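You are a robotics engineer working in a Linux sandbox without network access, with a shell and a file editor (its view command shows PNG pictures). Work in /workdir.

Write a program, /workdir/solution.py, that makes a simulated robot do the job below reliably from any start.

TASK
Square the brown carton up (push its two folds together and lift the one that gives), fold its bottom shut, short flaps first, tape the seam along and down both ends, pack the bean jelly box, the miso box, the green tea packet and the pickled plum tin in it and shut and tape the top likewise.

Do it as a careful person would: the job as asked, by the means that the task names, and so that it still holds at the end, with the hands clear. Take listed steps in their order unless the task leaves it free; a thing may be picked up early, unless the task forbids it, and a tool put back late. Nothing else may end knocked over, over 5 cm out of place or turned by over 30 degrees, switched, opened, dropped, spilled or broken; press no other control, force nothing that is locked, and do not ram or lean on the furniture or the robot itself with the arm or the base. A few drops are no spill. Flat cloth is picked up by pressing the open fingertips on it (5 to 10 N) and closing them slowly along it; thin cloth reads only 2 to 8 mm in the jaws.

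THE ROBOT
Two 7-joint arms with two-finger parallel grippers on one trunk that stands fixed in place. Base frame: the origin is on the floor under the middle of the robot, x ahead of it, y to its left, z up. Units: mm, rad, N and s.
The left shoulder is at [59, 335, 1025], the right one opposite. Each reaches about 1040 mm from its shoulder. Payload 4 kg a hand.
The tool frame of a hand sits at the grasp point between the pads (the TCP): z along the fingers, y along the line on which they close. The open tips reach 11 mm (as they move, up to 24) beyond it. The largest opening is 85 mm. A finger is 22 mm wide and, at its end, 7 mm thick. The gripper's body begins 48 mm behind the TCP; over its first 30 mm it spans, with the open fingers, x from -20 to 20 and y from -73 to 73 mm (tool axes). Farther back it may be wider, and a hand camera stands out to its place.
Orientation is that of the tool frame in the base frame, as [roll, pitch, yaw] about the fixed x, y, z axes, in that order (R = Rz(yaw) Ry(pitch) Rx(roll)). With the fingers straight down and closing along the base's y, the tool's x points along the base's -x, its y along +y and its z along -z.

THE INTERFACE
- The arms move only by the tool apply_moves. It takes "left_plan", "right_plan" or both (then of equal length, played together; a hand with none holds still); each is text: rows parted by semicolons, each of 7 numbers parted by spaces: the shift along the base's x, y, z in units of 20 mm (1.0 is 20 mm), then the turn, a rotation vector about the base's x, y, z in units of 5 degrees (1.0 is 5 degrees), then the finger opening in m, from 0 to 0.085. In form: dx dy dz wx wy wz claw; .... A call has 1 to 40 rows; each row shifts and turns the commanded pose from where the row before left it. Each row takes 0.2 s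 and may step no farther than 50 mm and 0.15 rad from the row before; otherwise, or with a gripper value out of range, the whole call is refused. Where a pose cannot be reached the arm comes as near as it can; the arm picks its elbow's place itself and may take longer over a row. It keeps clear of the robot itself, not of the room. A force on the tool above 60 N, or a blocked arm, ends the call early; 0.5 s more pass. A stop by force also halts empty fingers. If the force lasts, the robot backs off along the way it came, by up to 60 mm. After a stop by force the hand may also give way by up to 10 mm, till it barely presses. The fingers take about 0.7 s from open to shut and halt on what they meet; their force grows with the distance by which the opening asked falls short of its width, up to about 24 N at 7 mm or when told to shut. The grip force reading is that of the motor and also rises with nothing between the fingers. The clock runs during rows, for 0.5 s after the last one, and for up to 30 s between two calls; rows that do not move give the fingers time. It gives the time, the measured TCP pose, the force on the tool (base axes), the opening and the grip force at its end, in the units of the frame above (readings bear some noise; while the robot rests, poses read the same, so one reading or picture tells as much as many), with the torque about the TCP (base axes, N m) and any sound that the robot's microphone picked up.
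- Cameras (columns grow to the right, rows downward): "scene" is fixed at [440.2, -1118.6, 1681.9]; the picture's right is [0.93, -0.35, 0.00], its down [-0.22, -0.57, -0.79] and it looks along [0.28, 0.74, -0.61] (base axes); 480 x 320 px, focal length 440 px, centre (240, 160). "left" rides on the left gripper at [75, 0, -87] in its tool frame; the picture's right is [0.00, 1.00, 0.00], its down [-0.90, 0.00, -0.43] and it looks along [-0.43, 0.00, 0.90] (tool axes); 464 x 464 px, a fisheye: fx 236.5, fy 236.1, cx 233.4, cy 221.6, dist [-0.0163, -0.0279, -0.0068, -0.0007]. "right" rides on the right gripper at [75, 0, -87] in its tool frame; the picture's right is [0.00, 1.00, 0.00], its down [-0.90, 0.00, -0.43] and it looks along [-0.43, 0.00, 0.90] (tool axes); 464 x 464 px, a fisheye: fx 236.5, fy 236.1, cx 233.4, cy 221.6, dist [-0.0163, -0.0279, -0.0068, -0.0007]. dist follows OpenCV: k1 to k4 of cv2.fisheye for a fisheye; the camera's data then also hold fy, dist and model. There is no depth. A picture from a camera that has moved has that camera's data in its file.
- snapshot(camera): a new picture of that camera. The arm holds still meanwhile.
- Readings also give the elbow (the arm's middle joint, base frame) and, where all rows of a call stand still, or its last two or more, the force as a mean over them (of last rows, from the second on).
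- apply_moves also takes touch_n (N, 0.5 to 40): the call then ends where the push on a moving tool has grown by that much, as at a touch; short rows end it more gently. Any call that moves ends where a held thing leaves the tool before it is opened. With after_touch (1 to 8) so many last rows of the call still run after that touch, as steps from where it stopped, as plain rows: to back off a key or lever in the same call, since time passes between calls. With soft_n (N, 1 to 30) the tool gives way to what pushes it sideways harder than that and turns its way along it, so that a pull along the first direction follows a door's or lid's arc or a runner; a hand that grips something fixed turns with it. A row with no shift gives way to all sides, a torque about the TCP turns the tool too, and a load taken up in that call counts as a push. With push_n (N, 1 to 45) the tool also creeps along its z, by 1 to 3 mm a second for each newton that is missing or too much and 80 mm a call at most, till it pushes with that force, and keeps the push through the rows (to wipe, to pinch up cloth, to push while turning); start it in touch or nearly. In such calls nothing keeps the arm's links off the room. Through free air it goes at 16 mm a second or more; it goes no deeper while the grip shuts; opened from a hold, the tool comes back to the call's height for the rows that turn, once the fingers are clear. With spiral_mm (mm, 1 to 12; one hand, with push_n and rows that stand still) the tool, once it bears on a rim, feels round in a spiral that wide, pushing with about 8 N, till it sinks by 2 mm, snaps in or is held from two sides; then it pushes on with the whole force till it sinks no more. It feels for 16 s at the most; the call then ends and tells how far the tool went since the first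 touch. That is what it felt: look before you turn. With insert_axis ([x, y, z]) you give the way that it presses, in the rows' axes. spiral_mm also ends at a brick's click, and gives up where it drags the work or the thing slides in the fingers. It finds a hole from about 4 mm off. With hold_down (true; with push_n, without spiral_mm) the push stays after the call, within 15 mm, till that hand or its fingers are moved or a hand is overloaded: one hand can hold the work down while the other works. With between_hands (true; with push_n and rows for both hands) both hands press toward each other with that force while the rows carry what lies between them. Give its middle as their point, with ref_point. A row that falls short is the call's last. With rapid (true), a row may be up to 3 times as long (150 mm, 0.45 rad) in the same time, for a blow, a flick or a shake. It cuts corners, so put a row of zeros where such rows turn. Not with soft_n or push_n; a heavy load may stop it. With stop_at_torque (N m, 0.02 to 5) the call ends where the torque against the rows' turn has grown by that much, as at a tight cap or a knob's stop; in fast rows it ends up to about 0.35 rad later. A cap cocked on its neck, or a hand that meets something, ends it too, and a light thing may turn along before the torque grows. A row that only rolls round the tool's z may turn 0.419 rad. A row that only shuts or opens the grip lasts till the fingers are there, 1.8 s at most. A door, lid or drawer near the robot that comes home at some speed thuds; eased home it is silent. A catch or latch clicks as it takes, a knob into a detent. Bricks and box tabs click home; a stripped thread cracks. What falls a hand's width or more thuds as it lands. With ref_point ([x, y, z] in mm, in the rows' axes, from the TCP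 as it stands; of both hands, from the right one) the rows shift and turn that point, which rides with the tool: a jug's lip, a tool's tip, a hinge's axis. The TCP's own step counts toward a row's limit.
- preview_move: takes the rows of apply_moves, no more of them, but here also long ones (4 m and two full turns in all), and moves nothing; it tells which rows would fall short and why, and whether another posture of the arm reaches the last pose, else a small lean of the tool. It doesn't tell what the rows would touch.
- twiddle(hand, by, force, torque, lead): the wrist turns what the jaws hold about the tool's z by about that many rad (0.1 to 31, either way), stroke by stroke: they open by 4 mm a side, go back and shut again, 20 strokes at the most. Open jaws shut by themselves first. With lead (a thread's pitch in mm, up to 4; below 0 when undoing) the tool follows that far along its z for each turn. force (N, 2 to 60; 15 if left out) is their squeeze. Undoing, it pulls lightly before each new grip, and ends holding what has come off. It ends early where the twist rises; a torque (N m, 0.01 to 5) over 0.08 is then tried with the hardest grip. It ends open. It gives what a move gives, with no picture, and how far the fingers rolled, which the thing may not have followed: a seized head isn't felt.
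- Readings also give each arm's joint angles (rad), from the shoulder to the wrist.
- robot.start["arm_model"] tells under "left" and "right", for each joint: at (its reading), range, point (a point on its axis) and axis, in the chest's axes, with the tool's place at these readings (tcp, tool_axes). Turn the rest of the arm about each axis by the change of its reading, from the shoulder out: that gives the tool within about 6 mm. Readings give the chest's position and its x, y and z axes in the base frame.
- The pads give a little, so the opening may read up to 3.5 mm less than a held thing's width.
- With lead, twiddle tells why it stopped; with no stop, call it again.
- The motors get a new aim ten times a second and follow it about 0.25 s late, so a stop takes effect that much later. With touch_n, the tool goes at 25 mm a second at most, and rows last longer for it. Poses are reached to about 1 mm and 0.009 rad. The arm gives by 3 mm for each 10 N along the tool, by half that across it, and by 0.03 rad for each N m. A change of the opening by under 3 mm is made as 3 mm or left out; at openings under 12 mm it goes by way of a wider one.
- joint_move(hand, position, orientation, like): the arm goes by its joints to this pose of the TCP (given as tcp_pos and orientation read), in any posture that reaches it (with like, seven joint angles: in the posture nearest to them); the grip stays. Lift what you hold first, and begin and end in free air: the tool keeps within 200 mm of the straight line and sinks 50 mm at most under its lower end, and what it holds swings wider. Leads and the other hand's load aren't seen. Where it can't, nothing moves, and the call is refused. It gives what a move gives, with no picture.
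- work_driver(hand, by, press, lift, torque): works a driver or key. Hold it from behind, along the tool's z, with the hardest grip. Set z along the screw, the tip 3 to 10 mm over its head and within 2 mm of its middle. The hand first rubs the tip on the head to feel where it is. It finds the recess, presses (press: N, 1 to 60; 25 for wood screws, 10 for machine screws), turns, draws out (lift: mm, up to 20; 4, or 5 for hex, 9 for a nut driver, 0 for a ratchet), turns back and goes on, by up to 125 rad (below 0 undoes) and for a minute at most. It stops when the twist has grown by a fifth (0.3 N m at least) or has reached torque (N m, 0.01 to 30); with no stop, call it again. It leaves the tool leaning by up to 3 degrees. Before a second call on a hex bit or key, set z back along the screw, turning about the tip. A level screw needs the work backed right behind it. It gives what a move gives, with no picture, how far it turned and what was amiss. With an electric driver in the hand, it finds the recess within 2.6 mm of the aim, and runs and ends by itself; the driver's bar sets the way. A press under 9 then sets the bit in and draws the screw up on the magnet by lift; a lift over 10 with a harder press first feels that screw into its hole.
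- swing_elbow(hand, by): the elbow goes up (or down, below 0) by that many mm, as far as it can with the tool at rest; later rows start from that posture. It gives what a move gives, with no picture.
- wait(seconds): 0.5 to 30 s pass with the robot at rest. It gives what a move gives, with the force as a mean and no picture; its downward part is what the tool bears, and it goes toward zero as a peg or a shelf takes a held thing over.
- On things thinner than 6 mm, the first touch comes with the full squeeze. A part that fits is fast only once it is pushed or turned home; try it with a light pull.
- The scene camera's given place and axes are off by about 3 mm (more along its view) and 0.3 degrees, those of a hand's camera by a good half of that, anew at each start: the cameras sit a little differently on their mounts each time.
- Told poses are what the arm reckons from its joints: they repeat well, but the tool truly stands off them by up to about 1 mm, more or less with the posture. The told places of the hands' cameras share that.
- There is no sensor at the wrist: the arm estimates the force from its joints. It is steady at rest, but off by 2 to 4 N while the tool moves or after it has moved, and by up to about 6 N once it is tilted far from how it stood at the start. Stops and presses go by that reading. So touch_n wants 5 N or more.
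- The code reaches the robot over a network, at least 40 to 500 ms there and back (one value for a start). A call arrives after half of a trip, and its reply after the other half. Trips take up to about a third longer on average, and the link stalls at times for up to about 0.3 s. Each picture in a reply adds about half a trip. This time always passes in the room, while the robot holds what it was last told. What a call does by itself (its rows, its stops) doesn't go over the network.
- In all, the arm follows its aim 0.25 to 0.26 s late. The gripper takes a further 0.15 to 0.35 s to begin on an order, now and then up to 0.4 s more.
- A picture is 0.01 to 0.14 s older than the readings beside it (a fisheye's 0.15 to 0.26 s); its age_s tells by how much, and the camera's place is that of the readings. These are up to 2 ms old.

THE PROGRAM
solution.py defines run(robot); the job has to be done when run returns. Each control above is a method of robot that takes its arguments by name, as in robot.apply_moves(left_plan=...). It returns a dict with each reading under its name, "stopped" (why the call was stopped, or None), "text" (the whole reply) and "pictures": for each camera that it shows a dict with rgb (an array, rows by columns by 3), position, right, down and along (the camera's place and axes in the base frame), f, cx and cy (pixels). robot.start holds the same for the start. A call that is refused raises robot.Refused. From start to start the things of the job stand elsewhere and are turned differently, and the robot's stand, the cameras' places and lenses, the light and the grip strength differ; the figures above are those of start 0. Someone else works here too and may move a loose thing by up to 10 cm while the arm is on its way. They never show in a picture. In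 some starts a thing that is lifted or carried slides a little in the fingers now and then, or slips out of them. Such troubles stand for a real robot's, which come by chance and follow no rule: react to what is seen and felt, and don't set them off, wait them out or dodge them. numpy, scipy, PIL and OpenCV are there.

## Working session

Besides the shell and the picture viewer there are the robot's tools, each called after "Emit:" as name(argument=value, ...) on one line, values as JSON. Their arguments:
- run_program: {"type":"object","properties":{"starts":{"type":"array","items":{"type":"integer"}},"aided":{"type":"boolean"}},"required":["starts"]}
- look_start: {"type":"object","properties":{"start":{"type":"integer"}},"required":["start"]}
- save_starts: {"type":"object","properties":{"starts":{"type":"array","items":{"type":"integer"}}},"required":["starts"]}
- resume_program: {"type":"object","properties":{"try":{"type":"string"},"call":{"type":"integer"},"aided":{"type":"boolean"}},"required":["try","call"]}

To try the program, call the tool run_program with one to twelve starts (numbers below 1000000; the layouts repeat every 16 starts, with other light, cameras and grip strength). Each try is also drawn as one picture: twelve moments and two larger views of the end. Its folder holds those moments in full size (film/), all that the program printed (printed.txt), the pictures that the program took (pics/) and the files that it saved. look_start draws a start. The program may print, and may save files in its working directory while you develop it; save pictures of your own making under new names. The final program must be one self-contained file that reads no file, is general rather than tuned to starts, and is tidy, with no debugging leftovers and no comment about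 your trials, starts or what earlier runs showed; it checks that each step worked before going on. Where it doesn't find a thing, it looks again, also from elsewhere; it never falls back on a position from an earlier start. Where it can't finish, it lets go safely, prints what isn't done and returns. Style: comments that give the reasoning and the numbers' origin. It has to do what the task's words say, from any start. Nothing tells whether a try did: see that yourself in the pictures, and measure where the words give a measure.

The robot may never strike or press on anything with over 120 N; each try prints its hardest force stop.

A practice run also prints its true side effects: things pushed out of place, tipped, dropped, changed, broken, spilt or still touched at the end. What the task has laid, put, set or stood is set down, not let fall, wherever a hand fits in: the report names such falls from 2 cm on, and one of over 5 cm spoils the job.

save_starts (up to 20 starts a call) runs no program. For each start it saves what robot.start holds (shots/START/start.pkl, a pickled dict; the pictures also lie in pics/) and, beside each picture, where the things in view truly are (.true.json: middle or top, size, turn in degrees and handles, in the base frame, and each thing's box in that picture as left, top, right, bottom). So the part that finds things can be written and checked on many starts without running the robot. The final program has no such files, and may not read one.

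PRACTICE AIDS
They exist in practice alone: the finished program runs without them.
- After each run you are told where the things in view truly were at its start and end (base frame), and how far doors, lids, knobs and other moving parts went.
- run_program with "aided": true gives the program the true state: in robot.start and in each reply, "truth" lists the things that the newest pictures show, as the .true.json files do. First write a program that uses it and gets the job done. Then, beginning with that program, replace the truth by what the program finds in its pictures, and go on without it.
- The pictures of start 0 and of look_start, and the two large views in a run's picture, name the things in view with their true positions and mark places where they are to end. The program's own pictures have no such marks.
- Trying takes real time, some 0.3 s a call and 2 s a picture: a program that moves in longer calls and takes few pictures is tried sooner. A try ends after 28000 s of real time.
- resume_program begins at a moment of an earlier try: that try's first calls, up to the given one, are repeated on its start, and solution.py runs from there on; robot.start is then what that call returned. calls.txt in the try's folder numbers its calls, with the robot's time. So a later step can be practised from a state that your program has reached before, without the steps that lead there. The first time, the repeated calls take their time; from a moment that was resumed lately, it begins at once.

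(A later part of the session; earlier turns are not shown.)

```bash
cd /workdir; cat src/10_geometry.py src/20_body.py src/30_things.py
```

```text
"""Squares a flat carton, shuts and tapes its bottom, packs it, and shuts and tapes its top.

Every step looks (a model of the thing is fitted to the hands' pictures), plans (many ways
of holding the hands are tried against a model of the room and the robot), acts, and checks.
Lengths are in mm and angles in degrees, except for joint angles (rad).
"""
import copy
import itertools
import re

import cv2
import numpy as np
from scipy.spatial.distance import cdist
from scipy.spatial.transform import Rotation

X, Y, Z = np.eye(3)
HANDS = ("left", "right")
OTHER = {"left": "right", "right": "left"}
SIDE = {"left": 1, "right": -1}


class Trouble(Exception):
    """A step could not be planned, was stopped, or did not have its effect."""


# ---------------------------------------------------------------------------------------
# Geometry. All of it broadcasts, so that hundreds of candidates are handled at once.
# ---------------------------------------------------------------------------------------

def vec(*parts):
    return np.stack(np.broadcast_arrays(*parts), -1).astype(float)


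def col(numbers):
    return np.asarray(numbers, float)[..., None]


def norm(v):
    return np.linalg.norm(v, axis=-1)


def unit(v):
    return v / col(norm(v))


def dot(a, b):
    return (a * b).sum(-1)


def cosd(angle):
    return np.cos(np.radians(angle))


def sind(angle):
    return np.sin(np.radians(angle))


def heading(angle):
    return vec(cosd(angle), sind(angle), 0)


def bearing(v):
    return np.degrees(np.arctan2(v[..., 1], v[..., 0]))


def wrap(angle, period=360):
    return (angle + period / 2) % period - period / 2


def level(point, z=0.0):
    """The point at another height."""
    return vec(point[..., 0], point[..., 1], z)


def turn(axis, angle):
    """The matrix of a turn about a unit axis."""
    k = np.cross(np.eye(3), np.asarray(axis, float)[..., None, :])
    return np.eye(3) + col(col(sind(angle))) * k + col(col(1 - cosd(angle))) * (k @ k)


def apply(matrix, v):
    return (matrix @ col(v))[..., 0]


def flip(matrix):
    return np.swapaxes(matrix, -1, -2)


def frame(z, y):
    """Axes with this z, and y as near to the given one as can be."""
    z, y = np.broadcast_arrays(unit(z), y)
    y = unit(y - z * col(dot(y, z)))
    return np.stack([np.cross(y, z), y, z], -1)


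def rotvec(matrix):
    return Rotation.from_matrix(matrix).as_rotvec()


def between(start, end, step, angle):
    """Poses (place, axes) from after start up to end, at most step mm and angle rad apart."""
    shift, spin = end[0] - start[0], rotvec(end[1] @ flip(start[1]))
    return max(1, int(np.ceil(max(norm(shift).max() / step, norm(spin).max() / angle) - 1e-6))), \
        lambda t: (start[0] + shift * t, Rotation.from_rotvec(spin * t).as_matrix() @ start[1])


def solid(centre, axes, half):
    """A block as one row: centre, axes, half sizes."""
    return np.concatenate([centre, np.ravel(axes), half])[None]


def corners(solids):
    signs = np.array(list(itertools.product((-1, 1), repeat=3)))
    return solids[:, None, :3] + (signs * solids[:, None, 12:]) @ flip(solids[:, 3:12].reshape(-1, 3, 3))


def distance(points, solids, matters=np.inf):
    """How far each point is from the nearest block (below 0 inside one); beyond matters, at least that far."""
    flat = points.reshape(-1, 3).astype(np.float32).T
    axes = flip(solids[:, 3:12].reshape(-1, 3, 3)).astype(np.float32)
    middle, half = apply(axes, solids[:, :3]).astype(np.float32), solids[:, 12:].astype(np.float32)
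    low, high = flat.min(1), flat.max(1)
    least = (np.abs(axes @ (high + low) / 2 - middle) - np.abs(axes) @ (high - low) / 2 - half).max(1)
    near = least <= max(matters, least.min())
    over = [np.abs(axes[near, i] @ flat - middle[near, i, None]) - half[near, i, None] for i in range(3)]
    outside = np.sqrt(sum(np.maximum(o, 0) ** 2 for o in over))
    inside = np.minimum(np.maximum(np.maximum(over[0], over[1]), over[2]), 0)
    return (outside + inside).min(0).reshape(points.shape[:-1])


def distance_to_balls(points, balls):
    """How far each point is from the nearest ball (rows of x, y, z, radius)."""
    return (cdist(balls[:, :3], points.reshape(-1, 3)) - balls[:, 3:4]).min(0).reshape(points.shape[:-1])


# ---------------------------------------------------------------------------------------
# The robot's body, as balls: rows of x, y, z, radius, and the room that is wanted round it.
# ---------------------------------------------------------------------------------------

TIP_WIDTH, TIP_THICK = 22.0, 7.3
WRIST = 310.0               # from the wrist's centre to the TCP, by the arm model
REACH = (245.0, 728.0)      # from the shoulder to the wrist's centre, at the elbow's two limits


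def tip_reach(gap):
    """How far the tips stand beyond the TCP: 11 mm when open, 23.5 when shut, on an arc."""
    return np.interp(gap, [0, 20, 40, 60, 85], [23.5, 23.3, 22, 18.5, 11])


# Tool frame. The camera's outer face (x = 96) and the box opposite (x = -52.5) were measured
# by touch, the rest in pictures of the hand.
HAND_BODY = np.array(
    [(0, y, -64, 19, 10) for y in (-18, 0, 18)]
    + [(0, 0, -102, 34, 14), (0, 0, -130, 38, 16), (0, 0, -165, 44, 20), (56, 0, -112, 17, 14)]
    + [(x, y, z, 9, 10) for x, z in ((70, -90), (87, -91), (87, -107)) for y in (-12, 12)]
    + [(-42, y, z, 10.5, 10) for y in (-15, 15) for z in (-93, -110)]
    + [(x, y, -152, 24, 14) for x, y in ((58, -34), (58, 0), (58, 34), (28, -28), (28, 28))]
    + [(0, 0, z, 47, 25) for z in (-205, -250)], float)


def hand_balls(gap):
    """The hand at an opening. The tips' balls are mere points, as tips are meant to touch."""
    end, pad = tip_reach(gap), gap / 2 + TIP_THICK / 2
    crank = np.interp(gap, [0, 40, 60, 85], [39, 18, 8, -7])    # the linkage's first link, 32 mm long
    knuckle, knuckle_z = 30.6 + 31.7 * cosd(crank), -83.5 + 31.7 * sind(crank)
    joint, joint_z = gap / 2 + 25, end - 51
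    finger = [(7.3, pad, end - 3.7, 0, 3.6), (7.3, pad, end - 15, 2, 3.6), (7.3, pad + 1, end - 28, 4, 3.6),
              (6, pad + 7, end - 40, 8, 5), (7, joint, joint_z, 7, 7),
              (7, (joint + knuckle) / 2, (joint_z + knuckle_z) / 2, 7, 8), (7, knuckle, knuckle_z, 7, 8)]
    both = [(sx * x, sy * y, z, r, room) for x, y, z, r, room in finger for sx in (-1, 1) for sy in (-1, 1)]
    return np.vstack([both, HAND_BODY])


# The links: (from joint, to joint, share of the way, radius, room). The elbow wants the most
# room, since the robot picks its place itself and may differ a little from the plan.
LINKS = np.array([(1, 3, 0.4, 52, 25), (1, 3, 0.6, 48, 30), (1, 3, 0.8, 52, 40), (1, 3, 1.0, 64, 45),
                  (3, 5, 0.3, 50, 40), (3, 5, 0.55, 48, 35), (3, 5, 0.8, 48, 30), (3, 5, 1.0, 55, 30)])


class Arm:
    """One arm's kinematics, for many postures at once."""

    def __init__(self, start, hand):
        model = start["arm_model"][hand]
        chest = np.array(start["chest position"], float)
        axes = Rotation.from_matrix(np.array(start["chest axes"], float).T).as_matrix()
        self.at = np.array(model["at"])
        self.low, self.high = np.array(model["range"]).T
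        self.points = np.array(model["point"]) @ axes.T + chest
        self.axes = unit(np.array(model["axis"]) @ axes.T)
        self.tcp = axes @ np.array(model["tcp"]) + chest
        self.tool = axes @ Rotation.from_matrix(np.array(model["tool_axes"]).T).as_matrix()
        self.shoulder = self.points[1]
        self.load = np.zeros((0, 5))    # what the hand holds, as balls in the tool frame

    def forward(self, q):
        """The TCP, the tool's axes, and a point on and the direction of each joint's axis."""
        spins = turn(self.axes, np.degrees(q - self.at))
        spin, shift = np.tile(np.eye(3), (len(q), 1, 1)), np.zeros((len(q), 3))
        points, axes = np.empty((2, len(q), 7, 3))
        for i in range(7):
            points[:, i], axes[:, i] = spin @ self.points[i] + shift, spin @ self.axes[i]
            spin = spin @ spins[:, i]
            shift = points[:, i] - spin @ self.points[i]
        return spin @ self.tcp + shift, spin @ self.tool, points, axes

    def track(self, q, place, tool, rounds, damping=1e-4):
        """Goes to a pose with the least joint motion, as the robot does in its rows.

        Gives the postures, what is left of the error (mm; a rad counts as 300), and the joints' places.
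        """
        for left in range(rounds, -1, -1):
            now, axes, points, joint_axes = self.forward(q)
            spin = tool @ flip(axes)
            skew = (spin - flip(spin))[:, [2, 0, 1], [1, 2, 0]] / 2
            angle = np.arctan2(norm(skew), (np.trace(spin, axis1=1, axis2=2) - 1) / 2)
            error = np.hstack([(place - now) / 1000, 0.3 * skew * col(angle / (norm(skew) + 1e-9))])
            if not left:
                return q, norm(error) * 1000, points
            jac = np.concatenate([np.cross(joint_axes, now[:, None] - points) / 1000, joint_axes * 0.3], 2)
            step = apply(jac, np.linalg.solve(flip(jac) @ jac + damping * np.eye(6), col(error))[..., 0])
            q = q + step * np.minimum(1, 0.6 / (np.abs(step).max(1, keepdims=True) + 1e-9))

    def stretch(self, place, tool):
        """How well a pose lies within reach: 1 is comfortable, 0 is at the limit."""
        span = norm(place - WRIST * tool[..., 2] - self.shoulder)
        return np.minimum((REACH[1] - span) / 30, (span - REACH[0]) / 40)

    def ease(self, q):
        """The same for the joints' limits and the straight postures, which the robot doesn't like to pass."""
        limits = np.delete(np.minimum(q - self.low, self.high - q), 3, 1) / (0.4, 0.3, 0.4, 0.4, 0.2, 0.5)
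        return np.min([limits.min(1), np.abs(q[:, 5]) / 0.3, q[:, 1] / 0.15, q[:, 3] / 0.15], 0)

    @staticmethod
    def elbow_rise(points):
        """How far the elbow stands above the line from shoulder to wrist. joint_move shuns less than 35 mm."""
        line, upper = unit(points[:, 5] - points[:, 1]), points[:, 3] - points[:, 1]
        return upper[:, 2] - line[:, 2] * dot(upper, line)

    def hand(self, gap):
        return np.vstack([hand_balls(gap), self.load])

    @staticmethod
    def links(points):
        a, b = LINKS[:, :2].astype(int).T
        return points[:, a] + (points[:, b] - points[:, a]) * LINKS[:, 2:3]

    def body(self, q, gap):
        """The centres of all balls for each posture (links first), and their radius and room."""
        place, tool, points, _ = self.forward(q)
        hand = self.hand(gap)
        centres = np.concatenate([self.links(points), place[:, None] + hand[:, :3] @ flip(tool)], 1)
        return centres, np.vstack([LINKS[:, 3:], hand[:, 3:]])

    def balls(self, q, gap):
        """One posture, as rows of x, y, z, radius."""
        centres, sizes = self.body(q[None], gap)
        return np.hstack([centres[0], sizes[:, :1]])


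def aim(azimuth, lean, roll=0):
    """Tool axes for a hand that leans from upright toward an azimuth.

    With no roll the fingers close along a level line and the camera is on the upper side.
    """
    upright = np.column_stack([-X, Y, -Z])
    return turn(Z, azimuth) @ turn(Y, lean) @ upright @ turn(Z, roll)


def touch(point, tool, gap, toward, finger=0):
    """The pose in which the tips, going toward a direction, first meet something at a point.

    finger is +1 or -1 for the one finger on that side of the tool's y, or 0 for both.
    Within 5 degrees of flat, the middle of an edge counts instead of its corner.
    """
    lead = np.clip(12 * apply(flip(tool), toward), -1, 1)
    middle = finger * (gap + TIP_THICK) / 2
    half = np.where(finger == 0, gap / 2 + TIP_THICK, TIP_THICK / 2)
    corner = vec(lead[..., 0] * TIP_WIDTH / 2, middle + lead[..., 1] * half, tip_reach(gap))
    return Pose(point - apply(tool, corner), tool, gap)


class Pose:
    """A hand's place, axes and opening.

    press is added to the place only when the move is made: the arm is springy (about
    0.75 mm for each N), so aiming past a surface sets the force on it.
    """

    def __init__(self, place, tool, gap, press=np.zeros(3)):
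        self.place, self.tool, self.gap, self.press = place, tool, gap, press

    def __add__(self, shift):
        return Pose(self.place + shift, self.tool, self.gap, self.press)

    def __sub__(self, shift):
        return self + -shift

    def pressing(self, press):
        return Pose(self.place, self.tool, self.gap, press)

    def opened(self, gap):
        return Pose(self.place, self.tool, gap, self.press)

    def back(self, length):
        """Drawn back along the fingers."""
        return self + self.tool[..., 2] * -length

    def carried(self, spin, start, end):
        """Moved with a thing that turns by spin while its point start goes to end."""
        return Pose(end + apply(spin, self.place - start), spin @ self.tool, self.gap, apply(spin, self.press))


# ---------------------------------------------------------------------------------------
# The things of the job. Their sizes are the makers' and were checked in pictures.
# ---------------------------------------------------------------------------------------

TABLE = 740.0
LONG, WIDE, HIGH, FLAP, CARD = 220.0, 150.0, 101.0, 76.0, 3.2   # the carton, inside; its flaps; its card
SUNK = 4.0      # the short flaps' creases lie this much lower, so that the long flaps shut over them
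SLOT = 3.0      # what is cut away at each side of a flap


class Carton:
    """Its axes run along the long walls, across them, and toward the end whose flaps are flaps[1].

    Walls 0 to 3 face -across, +along, +across and -along. skew is the angle between a long
    and a short wall (2 when flat, 90 when square); a flap is at 0 when open and 90 when shut.
    """

    def __init__(self, centre, axes, skew, flaps=None):
        self.centre, self.axes, self.skew = centre, axes, skew
        self.flaps = np.zeros((2, 4)) if flaps is None else flaps

    def but(self, **changes):
        other = copy.copy(self)
        other.__dict__.update(changes)
        return other

    def folded(self, walls, angle):
        """With the upper flaps of these walls at that angle."""
        flaps = self.flaps.copy()
        flaps[1, walls] = angle
        return self.but(flaps=flaps)

    def wall(self, i):
        """The middle of a wall's inner face, its outward direction, and half its length and height."""
        along, across, _ = self.axes.T
        sign = 1 if i in (1, 2) else -1
        if i % 2:
            out = along * sind(self.skew) + across * cosd(self.skew)
            return self.centre + sign * along * LONG / 2, sign * out, WIDE / 2, HIGH / 2 - SUNK
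        short = across * sind(self.skew) - along * cosd(self.skew)
        return self.centre + sign * short * WIDE / 2, sign * across, LONG / 2, HIGH / 2

    def flap(self, i, end=1):
        """The middle of a flap's crease, the direction to its tip, and the way its outer face looks."""
        middle, out, _, height = self.wall(i)
        up, angle = self.axes[:, 2] * (2 * end - 1), self.flaps[end, i]
        return middle + up * height, up * cosd(angle) - out * sind(angle), out * cosd(angle) + up * sind(angle)

    def on_flap(self, i, radius, shift):
        """A point on an upper flap's outer face, radius from its crease, and the way into that face."""
        crease, tip, out = self.flap(i)
        return crease + col(radius) * tip + CARD * out + shift, -out

    def solids(self):
        """For each wall: the wall, its flaps[0] and its flaps[1]."""
        plates = []
        for i in range(4):
            middle, out, length, height = self.wall(i)
            plates.append(solid(middle + out * CARD / 2, frame(out, self.axes[:, 2]), (length, height, CARD / 2)))
            for end in (0, 1):
                crease, tip, out = self.flap(i, end)
                plates.append(solid(crease + tip * FLAP / 2 + out * CARD / 2, frame(out, tip),
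                                    (length - SLOT, FLAP / 2, CARD / 2)))
        return np.vstack(plates)

    def resting(self):
        return self.but(centre=self.centre + Z * (TABLE - corners(self.solids())[..., 2].min()))

    def turned(self, spin, centre):
        return self.but(centre=centre, axes=spin @ self.axes)

    def facing(self, yaw):
        """The same standing carton, named so that flaps[1] are the upper ones and along is nearest to yaw."""
        along, across, up = self.axes.T
        flaps, skew = self.flaps, self.skew
        if up[2] < 0:
            across, up, flaps, skew = -across, -up, flaps[::-1, [2, 1, 0, 3]], 180 - skew
        if along @ heading(yaw) < 0:
            along, across, flaps = -along, -across, flaps[:, [2, 3, 0, 1]]
        return Carton(self.centre, np.column_stack([along, across, up]), skew, flaps)


class Thing:
    """A rigid thing: blocks in its own frame, and where that frame is."""

    def __init__(self, blocks, centre, axes):
        self.blocks, self.centre, self.axes = blocks, centre, axes

    def solids(self, grow=0.0):
        return np.vstack([solid(self.centre + self.axes @ b[:3], self.axes @ b[3:12].reshape(3, 3), b[12:] + grow)
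                          for b in self.blocks])

    def turned(self, spin, centre):
        return Thing(self.blocks, centre, spin @ self.axes)


def block(size, centre=(0, 0, 0), yaw=0):
    return solid(np.array(centre, float), turn(Z, yaw), np.array(size, float) / 2)


def drum(diameter, height, centre=(0, 0, 0)):
    """An upright cylinder, as an octagon."""
    return np.vstack([block((diameter, diameter * 0.414, height), centre, yaw) for yaw in (0, 45, 90, 135)])


TRAY, TRAY_FLOOR = (200, 240, 14), 4.0
GOODS = {"miso box": (70, 52, 40), "green tea packet": (75, 48, 36),
         "bean jelly box": (110, 38, 28), "pickled plum tin": (52, 52, 43)}


def goods(name, centre, yaw):
    size = GOODS[name]
    return Thing(drum(size[0], size[2]) if "tin" in name else block(size), centre, turn(Z, yaw))


# The tape gun's frame: x from the handle to the head, z up as it lies on its side, 29 mm above the table.
GUN_HEIGHT, HANDLE_Y = 29.0, -18.0
ROLL, ROLL_RADIUS = np.array([38.0, 9.0, 0.0]), 54.0
ROLLER, ROLLER_RADIUS = np.array([142.0, -50.5, 0.0]), 12.0
GUN_BLOCKS = np.vstack([block((130, 22, 34), (-88, HANDLE_Y, 0)), drum(2 * ROLL_RADIUS, 58, ROLL),
                        block((76, 44, 58), (118, -40, 0), -10)])
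GUN_BALLS = np.array(
    [(x, HANDLE_Y, 0, 17, 15) for x in (-138, -108, -78)]
    + [(*(ROLL + heading(a) * (ROLL_RADIUS - 14))[:2], z, 14, 6) for a in range(0, 360, 40) for z in (-15, 15)]
    + [(*ROLLER[:2], z, 0, 4) for z in (-22, 0, 22)]
    + [(x, y, z, r, 2) for x, y, r in ((128, -27, 0), (105, -30, 8)) for z in (-22, 22)], float)


class Room:
    """The table by its front left corner, where it meets the side wall, and the way into its depth."""

    def __init__(self, corner, yaw):
        self.corner, self.yaw = level(corner, TABLE), yaw
        self.deep, self.leftward = heading(yaw), heading(yaw + 90)
        at = lambda depth, left, z: self.corner + self.deep * depth + self.leftward * left + Z * z
        self.table = block((1000, 2000, 200), at(500, -1000, -100), yaw)
        self.rest = np.vstack([
            block((5000, 400, 3000), at(0, 190, 0), yaw),           # the wall, taken 10 mm nearer
            block((560, 2000, 640), at(720, -1000, 0), yaw),        # the instruction card and all behind it
            block((400, 4000, 3000), at(880, -1000, 0), yaw),       # the back wall
            block((1200, 400, 3000), at(400, -1700, 0), yaw),       # the furniture beyond the table's right end
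            block((4000, 4000, 400), (0, 0, 1900)),                 # nothing is known of what is higher up
            block((170, 380, 80), at(385, -230, 0), yaw),           # the cloth behind the tray
            block((320, 910, 200), (0, 0, TABLE - 100)),            # the robot's stand and its arms' feet
            block((100, 110, 700), (59, 332, TABLE)), block((100, 110, 700), (59, -332, TABLE))])

    def depth(self, points):
        return (points - self.corner) @ self.deep
```

```bash
cd /workdir; cat src/40_planner.py src/50_motion.py src/60_vision.py
```

```text
# ---------------------------------------------------------------------------------------
# Planning. A score of 1 means that every ball has the room it wants, 0 that one touches.
# ---------------------------------------------------------------------------------------

GOOD, PASSABLE = 0.7, 0.3


def fittest(score):
    """Which candidates pass; if hardly any do, those that come nearest, so that better ones can be bred from them."""
    return np.argsort(-score, kind="stable")[:max(12, (score > 0.05).sum())]


class Plan:
    """Many candidate ways for one or both hands through the same stages, of which one is chosen.

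    fill(plan, *arguments) draws the free choices and adds the stages. Given a parent, the
    choices are drawn near to those of its best candidates.
    """

    def __init__(self, fill, arguments, random, count, parent=None, spread=0.0):
        self.random, self.count, self.parent, self.spread = random, count, parent, spread
        self.draws, self.stages, self.solids, self.ways, self.cost = [], [], [], {}, {}
        self.other = {}     # from which pose on a resting arm will be where (as balls), if not where it is
        self.busy = ()      # hands that are at work already, and so must go on from their present posture
        self.score, self.merit, self.best, self.joints, self.elite = -99.0, -99.0, {}, {}, []
        fill(self, *arguments)

    def some(self, low, high):
        draw = self.random.uniform(0, 1, self.count)
        if self.parent:
            near = np.resize(self.parent.draws[len(self.draws)][self.parent.elite], self.count)
            draw = np.clip(near + self.random.normal(0, self.spread, self.count) * (np.arange(self.count) > 1), 0, 0.999)
        self.draws.append(draw)
        return low + (high - low) * draw

    def any(self, *choices):
        return np.array(choices)[self.some(0, len(choices)).astype(int)]

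    def add(self, stage, solids, **poses):
        """Appends a pose for each hand (one left out stays), with poses between for the checks."""
        full = lambda a, *shape: np.broadcast_to(a, (self.count, *shape))
        poses = {h: Pose(full(p.place, 3), full(p.tool, 3, 3), p.gap, full(p.press, 3)) for h, p in poses.items()}
        poses = {**{h: way[-1] for h, way in self.ways.items()}, **poses}
        lines = {h: between((way[-1].place, way[-1].tool), (poses[h].place, poses[h].tool), 32, 0.3)
                 for h, way in self.ways.items()}
        parts = max([n for n, _ in lines.values()], default=1)
        for k in range(1, parts + 1):
            for hand, pose in poses.items():
                self.ways.setdefault(hand, []).append(Pose(*lines[hand][1](k / parts), pose.gap) if k < parts else pose)
            self.stages.append(stage if k == parts else None)
            self.solids.append(solids)

    def poses(self, *stages):
        """The chosen poses of these stages, for each hand."""
        return {h: [Pose(p.place[self.best[h]] + p.press[self.best[h]], p.tool[self.best[h]], p.gap)
                    for p, stage in zip(way, self.stages) if stage in stages] for h, way in self.ways.items()}

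    def placed(self, arm, hand, k, which):
        """The hand's balls at the kth pose of some candidates: centres, radius and room."""
        pose, balls = self.ways[hand][k], arm.hand(self.ways[hand][k].gap)
        return pose.place[which, None] + balls[:, :3] @ flip(pose.tool[which]), balls[:, 3], balls[:, 4]

    def shortlist(self, arm, hand, now, still):
        """One hand's best (bonus, score, candidate, postures); still is the resting arm's balls, if any."""
        def room(k, centres, radius, wanted):
            free = np.hstack([distance(centres[:, part], self.solids[k], (radius + wanted)[part].max())
                              for part in np.array_split(np.arange(len(radius)), 1 + len(radius) // 30)])
            balls = [still] + [balls for first, balls in self.other.items() if first <= k]
            if balls[-1] is not None:
                free = np.minimum(free, distance_to_balls(centres, balls[-1]) - 8)
            return ((free - radius) / wanted).min(1)

        way, cost = self.ways[hand], self.cost.get(hand, 0) + np.zeros(self.count)
        score = np.minimum(1, np.min([arm.stretch(p.place + p.press, p.tool) for p in way], 0))
        top = fittest(score)
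        if score.max() < -1.5:
            return []
        for k in range(len(way)):
            score[top] = np.minimum(score[top], room(k, *self.placed(arm, hand, k, top)))
            top = top[fittest(score[top])]
        top = top[np.argsort(cost[top] - score[top])[:40]]

        # Postures for the first pose: from the present one, and from seeds all over the joints' ranges.
        seeds = 1 if hand in self.busy else max(20, 120 // len(top))
        which = np.repeat(top, seeds)
        q = self.random.uniform(arm.low, arm.high, (len(which), 7))
        q[:, 0], q[:, 1], q[:, 3] = q[:, 0] * 0.6, np.abs(q[:, 1]) * 0.7, np.abs(q[:, 3])
        for k in range(min(seeds, 5)):
            q[k::seeds] = now + self.random.normal(0, 0.15 * k, (len(top), 7))
        if self.parent and seeds > 1:
            q[5::seeds] = self.parent.joints[hand][0]
        q = wrap(arm.track(q, way[0].place[which], way[0].tool[which], 22, 1e-3)[0], 2 * np.pi)
        score, path = score[which], np.zeros((len(which), 0, 7))
        for k, pose in enumerate(way):
            q, error, points = arm.track(q, pose.place[which], pose.tool[which], 3)
            links = arm.links(points)
            own = norm(links[:, :3, None] - self.placed(arm, hand, k, which)[0][:, None, ::3]).min((1, 2))
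            score = np.min([score, 2 - error / 2, arm.ease(q), (own - 75) / 40, (arm.elbow_rise(points) - 20 + 15 * k) / 40,
                            room(k, links, LINKS[:, 3], LINKS[:, 4])], 0)
            alive = fittest(score)
            q, which, score, path = q[alive], which[alive], score[alive], np.hstack([path, q[:, None]])[alive]
        # An elbow that is high and on its own side leaves the most freedom for the steps to come.
        elbow = (points[alive, 3] - arm.shoulder) @ vec(0, 0.4 * SIDE[hand], 1)
        travel = np.abs(path[:, 0] - now).max(1) + 2 * (path[:, 0, 5] * now[5] < 0)     # a wrist that flips swings wide
        bonus = elbow / 2000 - cost[which] - 0.05 * travel
        chosen = []
        for i in np.argsort(-score - bonus):
            if len(chosen) < 60 and sum(c[2] == which[i] for c in chosen) < 2:
                chosen.append((bonus[i], score[i], which[i], path[i]))
        return chosen

    def choose(self, bot):
        hands = list(self.ways)
        still = bot.balls(OTHER[hands[0]]) if len(hands) == 1 else None
        lists = []
        for hand in hands:
            lists.append(self.shortlist(bot.arms[hand], hand, bot.joints(hand), still))
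            if not lists[-1]:
                return self
        bodies = {}

        def body(hand, entry):
            if id(entry) not in bodies:
                bodies[id(entry)] = [bot.arms[hand].body(q[None], pose.gap) for q, pose in zip(entry[3], self.ways[hand])]
            return bodies[id(entry)]

        def apart(a, b):
            # The robot itself refuses to bring its two arms nearer than about 8 mm.
            return min(((cdist(p[0], q[0]) - s[:, :1] - t[:, 0] - 8) / np.maximum(s[:, 1:], t[:, 1])).min()
                       for (p, s), (q, t) in zip(body(hands[0], a), body(hands[1], b)))

        # Sets in the order of their own merit, till none can be among the best in spite of the room between the arms.
        ranking = []
        for entries in sorted(itertools.product(*lists), key=lambda es: -min(e[1] for e in es) - np.mean([e[0] for e in es]))[:900]:
            bonus, score = np.mean([e[0] for e in entries]), min(e[1] for e in entries)
            if len(ranking) > 5 and score + bonus <= ranking[5][0]:
                break
            score = min(score, apart(*entries)) if len(hands) == 2 else score
            ranking = sorted(ranking + [(score + bonus, score, entries)], key=lambda r: -r[0])[:6]
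        self.merit, self.score, entries = ranking[0]
        self.best, self.joints = ({h: e[i] for h, e in zip(hands, entries)} for i in (2, 3))
        self.elite = [e[2] for _, _, entries in ranking for e in entries]
        return self


def best_plan(bot, what, options, enough=GOOD):
    """The plan of the first of these options, each (fill, arguments...), that is good; or else the best."""
    best = None
    for fill, *arguments in options:
        plan = Plan(fill, arguments, bot.random, 500).choose(bot)
        for spread, hopeless in ((0.25, -5), (0.18, -2), (0.12, -0.8), (0.1, 0), (0.06, 0.15)):
            if hopeless < plan.score < enough + spread:
                plan = max(plan, Plan(fill, arguments, bot.random, 150, plan, spread).choose(bot), key=lambda p: p.merit)
        if best is None or plan.score > best.score:
            best = plan
        if plan.score >= enough:
            break
    if best is None or best.score < PASSABLE:
        raise Trouble("no way to " + what)
    return best


def find_route(arm, start, goal, gap, solids, other, seed):
    """Postures from start to goal between which the joints can turn evenly, clear of everything."""
    def clearance(q):
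        centres, sizes = arm.body(q, gap)
        free = np.minimum(distance(centres, solids, 100), distance_to_balls(centres, other)) - sizes[:, 0]
        own = norm(centres[:, :3, None] - centres[:, None, len(LINKS)::3]).min((1, 2)) - 75
        return np.min([free.min(1), own, arm.elbow_rise(arm.forward(q)[2]) - 10], 0)

    ends = clearance(np.array([start, goal]))

    def advance(a, b):
        """The last free posture on the way from a to b."""
        q = np.linspace(a, b, int(np.abs(b - a).max() / 0.05) + 2)
        # 30 mm all round, but near either end no more than there is at that end.
        wanted = np.min([np.full(len(q), 30.0)] + [room - 4 + 25 * norm(q - end) for room, end in zip(ends, (start, goal))], 0)
        blocked = np.flatnonzero(clearance(q) < wanted)
        return q[max(blocked[0] - 2, 0)] if len(blocked) else b

    # Two trees of free ways grow from both ends till they meet; a branch is a list of postures.
    random, trees = np.random.default_rng(seed), ([[start]], [[goal]])
    low, high = np.maximum(arm.low + 0.15, (-9, 0.15, -9, 0.5, -9, -9, -9)), arm.high - 0.15
    for k in range(1200):
        target, branches = np.clip((start, goal)[k % 2] + random.normal(0, min(k / 40, 1), 7) * random.uniform(), low, high), {}
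        for side in (k % 2, 1 - k % 2):
            nearest = min(trees[side], key=lambda branch: norm(branch[-1] - target))
            reached, wanted = advance(nearest[-1], target), target
            branches[side], target = nearest + [reached], reached
            trees[side].append(branches[side])
        if reached is wanted:
            route, short = branches[0] + branches[1][::-1], [start]
            while len(route) > 1:
                skip = next((i for i in range(len(route) - 1, 1, -1) if advance(route[0], route[i]) is route[i]), 1)
                route = route[skip:]
                short.append(route[0])
            return short
    return None


# ---------------------------------------------------------------------------------------
# Moving
# ---------------------------------------------------------------------------------------

class Bot:
    """The robot, with its last readings and the poses that its hands were last told."""

    def __init__(self, robot):
        self.robot, self.last, self.heard = robot, robot.start, ""
        self.carrying, self.random = set(), np.random.default_rng(0)
        self.arms = {h: Arm(robot.start, h) for h in HANDS}
        self.told = {h: Pose(self.place(h), self.tool(h), min(85.0, self.gap(h))) for h in HANDS}

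    def place(self, hand):
        return np.array(self.last[hand + "_tcp_pos"], float)

    def tool(self, hand):
        return Rotation.from_euler("xyz", self.last[hand + "_orientation"]).as_matrix()

    def gap(self, hand):
        return float(self.last[hand + "_finger_gap"])

    def force(self, hand):
        return np.array(self.last[hand + "_force"], float)

    def joints(self, hand):
        return np.array(self.last[hand + "_joint angles"], float)

    def balls(self, hand):
        return self.arms[hand].balls(self.joints(hand), self.gap(hand))

    def call(self, control, **arguments):
        self.last = {**self.last, **getattr(self.robot, control)(**arguments)}
        self.heard += " ".join(re.findall(r"heard:.*", self.last["text"]))

    def halted(self):
        """After a stop the robot goes on from where the hands are."""
        self.told = {h: Pose(self.place(h), self.tool(h), self.told[h].gap) for h in HANDS}

    def go(self, ways, step=20.0, angle=0.1, **options):
        """Takes the hands through lists of poses together, in rows of at most step mm and angle rad.

        Tells whether a touch that was asked for ended the move; any other stop is Trouble.
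        """
        rows, last = {h: [] for h in ways}, {h: self.told[h] for h in ways}
        for poses in zip(*ways.values()):
            poses = dict(zip(ways, poses))
            lines = {h: between((last[h].place, last[h].tool), (p.place, p.tool), step, angle) for h, p in poses.items()}
            parts = max(n for n, _ in lines.values())
            for hand, pose in poses.items():
                gaps = np.linspace(last[hand].gap, pose.gap, parts + 1)
                rows[hand] += [Pose(*lines[hand][1](k / parts), gaps[k]) for k in range(1, parts + 1)]
            last = poses
        for _ in range(30):
            self.call("apply_moves", **{h + "_plan": self.write(h, rows[h][:40]) for h in ways}, **options)
            text, done = self.last["text"], 40
            if self.last["stopped"] or re.search("out of reach|fell short", text):
                self.halted()
                if "as much as was asked" in text:
                    return True
                # Card that leaves two open tips is taken for a lost load and ends the call: go on.
                row = re.search(r"stopped in row (\d+) \((\w+) hand\): the held thing left", text)
                if not row or row.group(2) in self.carrying:
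                    raise Trouble("a move was stopped: %s" % (self.last["stopped"] or "out of reach"))
                done = min(int(row.group(1)), len(rows[row.group(2)]) - 1)
            rows = {h: rows[h][done:] for h in ways}
            if not any(rows.values()):
                return False
        raise Trouble("a move was stopped again and again")

    def write(self, hand, poses):
        """Poses as the text of rows, in the interface's units, within its limits of 50 mm and 0.15 rad."""
        rows = []
        for pose in poses:
            told = self.told[hand]
            shift, spin = pose.place - told.place, rotvec(pose.tool @ told.tool.T)
            shift, spin = shift * min(1, 49 / (norm(shift) + 1e-9)), spin * min(1, 0.148 / (norm(spin) + 1e-9))
            rows.append(" ".join("%.5f" % n for n in (*shift / 20, *np.degrees(spin) / 5, pose.gap / 1000)))
            self.told[hand] = Pose(told.place + shift, Rotation.from_rotvec(spin).as_matrix() @ told.tool, pose.gap)
        return ";".join(rows)

    def play(self, plan, *stages, shift=None, gap=None, only=None, **options):
        """Plays stages of a plan; if given, with a correction to each hand's places, another opening, or one hand only."""
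        ways = {h: [(p if gap is None else p.opened(gap)) + (shift or {}).get(h, 0) for p in way]
                for h, way in plan.poses(*stages).items() if only in (None, h)}
        return self.go(ways, **options)

    def grip(self, **gaps):
        self.go({h: [self.told[h].opened(gap)] for h, gap in gaps.items()})

    def begin(self, plan, solids):
        """Brings the hands to a plan's first poses, in the postures that it needs."""
        first = {h: way[0] for h, way in plan.poses(plan.stages[0]).items() if h not in plan.busy}
        gaps = {h: p.gap for h, p in first.items() if abs(p.gap - self.told[h].gap) > 3}
        if gaps:
            self.grip(**gaps)
        for attempt in range(6):
            for hand in list(first)[::(1, -1)[attempt % 2]]:
                route = find_route(self.arms[hand], self.joints(hand), plan.joints[hand][0], self.gap(hand),
                                   solids, self.balls(OTHER[hand]), attempt)
                if route and self.travel(hand, route, first[hand], 0.9 / (1 + attempt / 2)):
                    del first[hand]
            if not first:
                return
        raise Trouble("no free way for the arms")

    def travel(self, hand, route, end, stride):
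        """Tells whether the arm kept to the route. joint_move finds no long ways, so it gets strides of some rad."""
        def pose(q):
            place, tool = (a[0] for a in self.arms[hand].forward(q[None])[:2])
            return end if np.allclose(q, route[-1]) else Pose(place, tool, end.gap)

        for start, goal in zip(route, route[1:]):
            strides = np.linspace(start, goal, int(np.abs(goal - start).max() / stride) + 2)
            for before, q in zip(strides, strides[1:]):
                aimed = pose(q).opened(self.told[hand].gap)
                try:
                    self.call("joint_move", hand=hand, position=aimed.place.tolist(), like=q.tolist(),
                              orientation=Rotation.from_matrix(aimed.tool).as_euler("xyz").tolist())
                    if self.last["stopped"]:
                        self.halted()
                        raise Trouble("an arm was stopped on its way: %s" % self.last["stopped"])
                    self.told[hand] = aimed
                except self.robot.Refused:
                    # It wants more room from the other arm than rows do.
                    self.go({hand: [pose(p).opened(aimed.gap) for p in np.linspace(before, q, 7)[1:]]}, 35, 0.12)
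                if np.abs(self.joints(hand) - q).max() > 0.35:
                    return False
        return True


# ---------------------------------------------------------------------------------------
# Seeing
# ---------------------------------------------------------------------------------------

class View:
    """A picture, its camera, and which of its pixels don't show the robot."""

    def __init__(self, picture, robot_balls):
        self.rgb = np.asarray(picture["rgb"])[..., :3].astype(np.float32)
        self.place = np.array(picture["position"], float)
        self.axes = np.column_stack([picture[k] for k in ("right", "down", "along")]).astype(float)
        self.focal = np.array([picture["f"], picture.get("fy", picture["f"])])
        self.middle = np.array([picture["cx"], picture["cy"]])
        self.dist = np.array(picture["dist"]) if picture.get("model") == "fisheye" else None
        self.balls = robot_balls

    def project(self, points):
        """The pixels of points, and which of them lie in the picture."""
        local = (points - self.place) @ self.axes
        if self.dist is None:
            plane, ahead = local[..., :2] / np.maximum(local[..., 2:], 1), local[..., 2] > 1
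        else:
            off = norm(local[..., :2]) + 1e-9
            angle = np.arctan2(off, local[..., 2])
            bent = angle * (1 + np.polyval(np.append(self.dist[::-1], 0), angle ** 2))
            plane, ahead = local[..., :2] * col(bent / off), angle < 1.06    # beyond, the lens's rim is dark
        pixels = self.middle + self.focal * plane
        return pixels, ahead & (pixels > 1).all(-1) & (pixels < np.array(self.rgb.shape[1::-1]) - 2).all(-1)

    def sample(self, image, pixels):
        flat = pixels.reshape(-1, 2).astype(np.float32)
        padded = np.resize(flat, (len(flat) // 1000 + 1, 1000, 2))      # remap takes no very long rows
        values = cv2.remap(image, padded, None, cv2.INTER_LINEAR, borderMode=cv2.BORDER_REPLICATE)
        return values.reshape(-1, *image.shape[2:])[:len(flat)].reshape(*pixels.shape[:-1], *image.shape[2:])


def find_room(views):
    """The table's front edge and its end at the side wall.

    The wood is a warmer colour than floor and wall, so in a view from above the two lines are
    those, square to each other, across which the warmth rises the most.
    """
    step, best = 5, (0, None)
    grid = vec(*np.meshgrid(np.arange(-300, 1500, step), np.arange(-1200, 1200, step), indexing="ij"), TABLE)
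    rise, count = 0, 0
    for view in views:
        pixels, seen = view.project(grid)
        colour = cv2.GaussianBlur(view.sample(view.rgb, pixels), (0, 0), 1) + 8
        seen = cv2.erode(seen.astype(np.uint8), np.ones((7, 7)))
        warmth = np.clip(np.log(colour[..., 0] / colour[..., 2]), 0.2, 0.65)
        rise, count = rise + np.stack(np.gradient(warmth), -1) * col(seen), count + seen
    rise = (rise / col(np.maximum(count, 1))).astype(np.float32)
    depth, left = np.meshgrid(np.arange(300, 1250, step), np.arange(-800, 900, step), indexing="ij")
    for yaw in np.arange(-60, 60.1, 1.0):
        deep, leftward = heading(yaw)[:2], heading(yaw + 90)[:2]
        cells = (col(depth) * deep + col(left) * leftward - grid[0, 0, :2]) / step
        turned = cv2.remap(rise, cells[..., ::-1].astype(np.float32), None, cv2.INTER_LINEAR)
        front = np.clip(turned @ deep, -0.03, 0.03)[:80].sum(1)
        row = front.argmax()
        wall = np.clip(-turned @ leftward, -0.03, 0.03)[row:row + 150, 200:].sum(0)
        if front[row] + wall.max() > best[0]:
            best = front[row] + wall.max(), Room(heading(yaw) * depth[row, 0] + heading(yaw + 90) * left[0, 200 + wall.argmax()], yaw)
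    return best[1]
```

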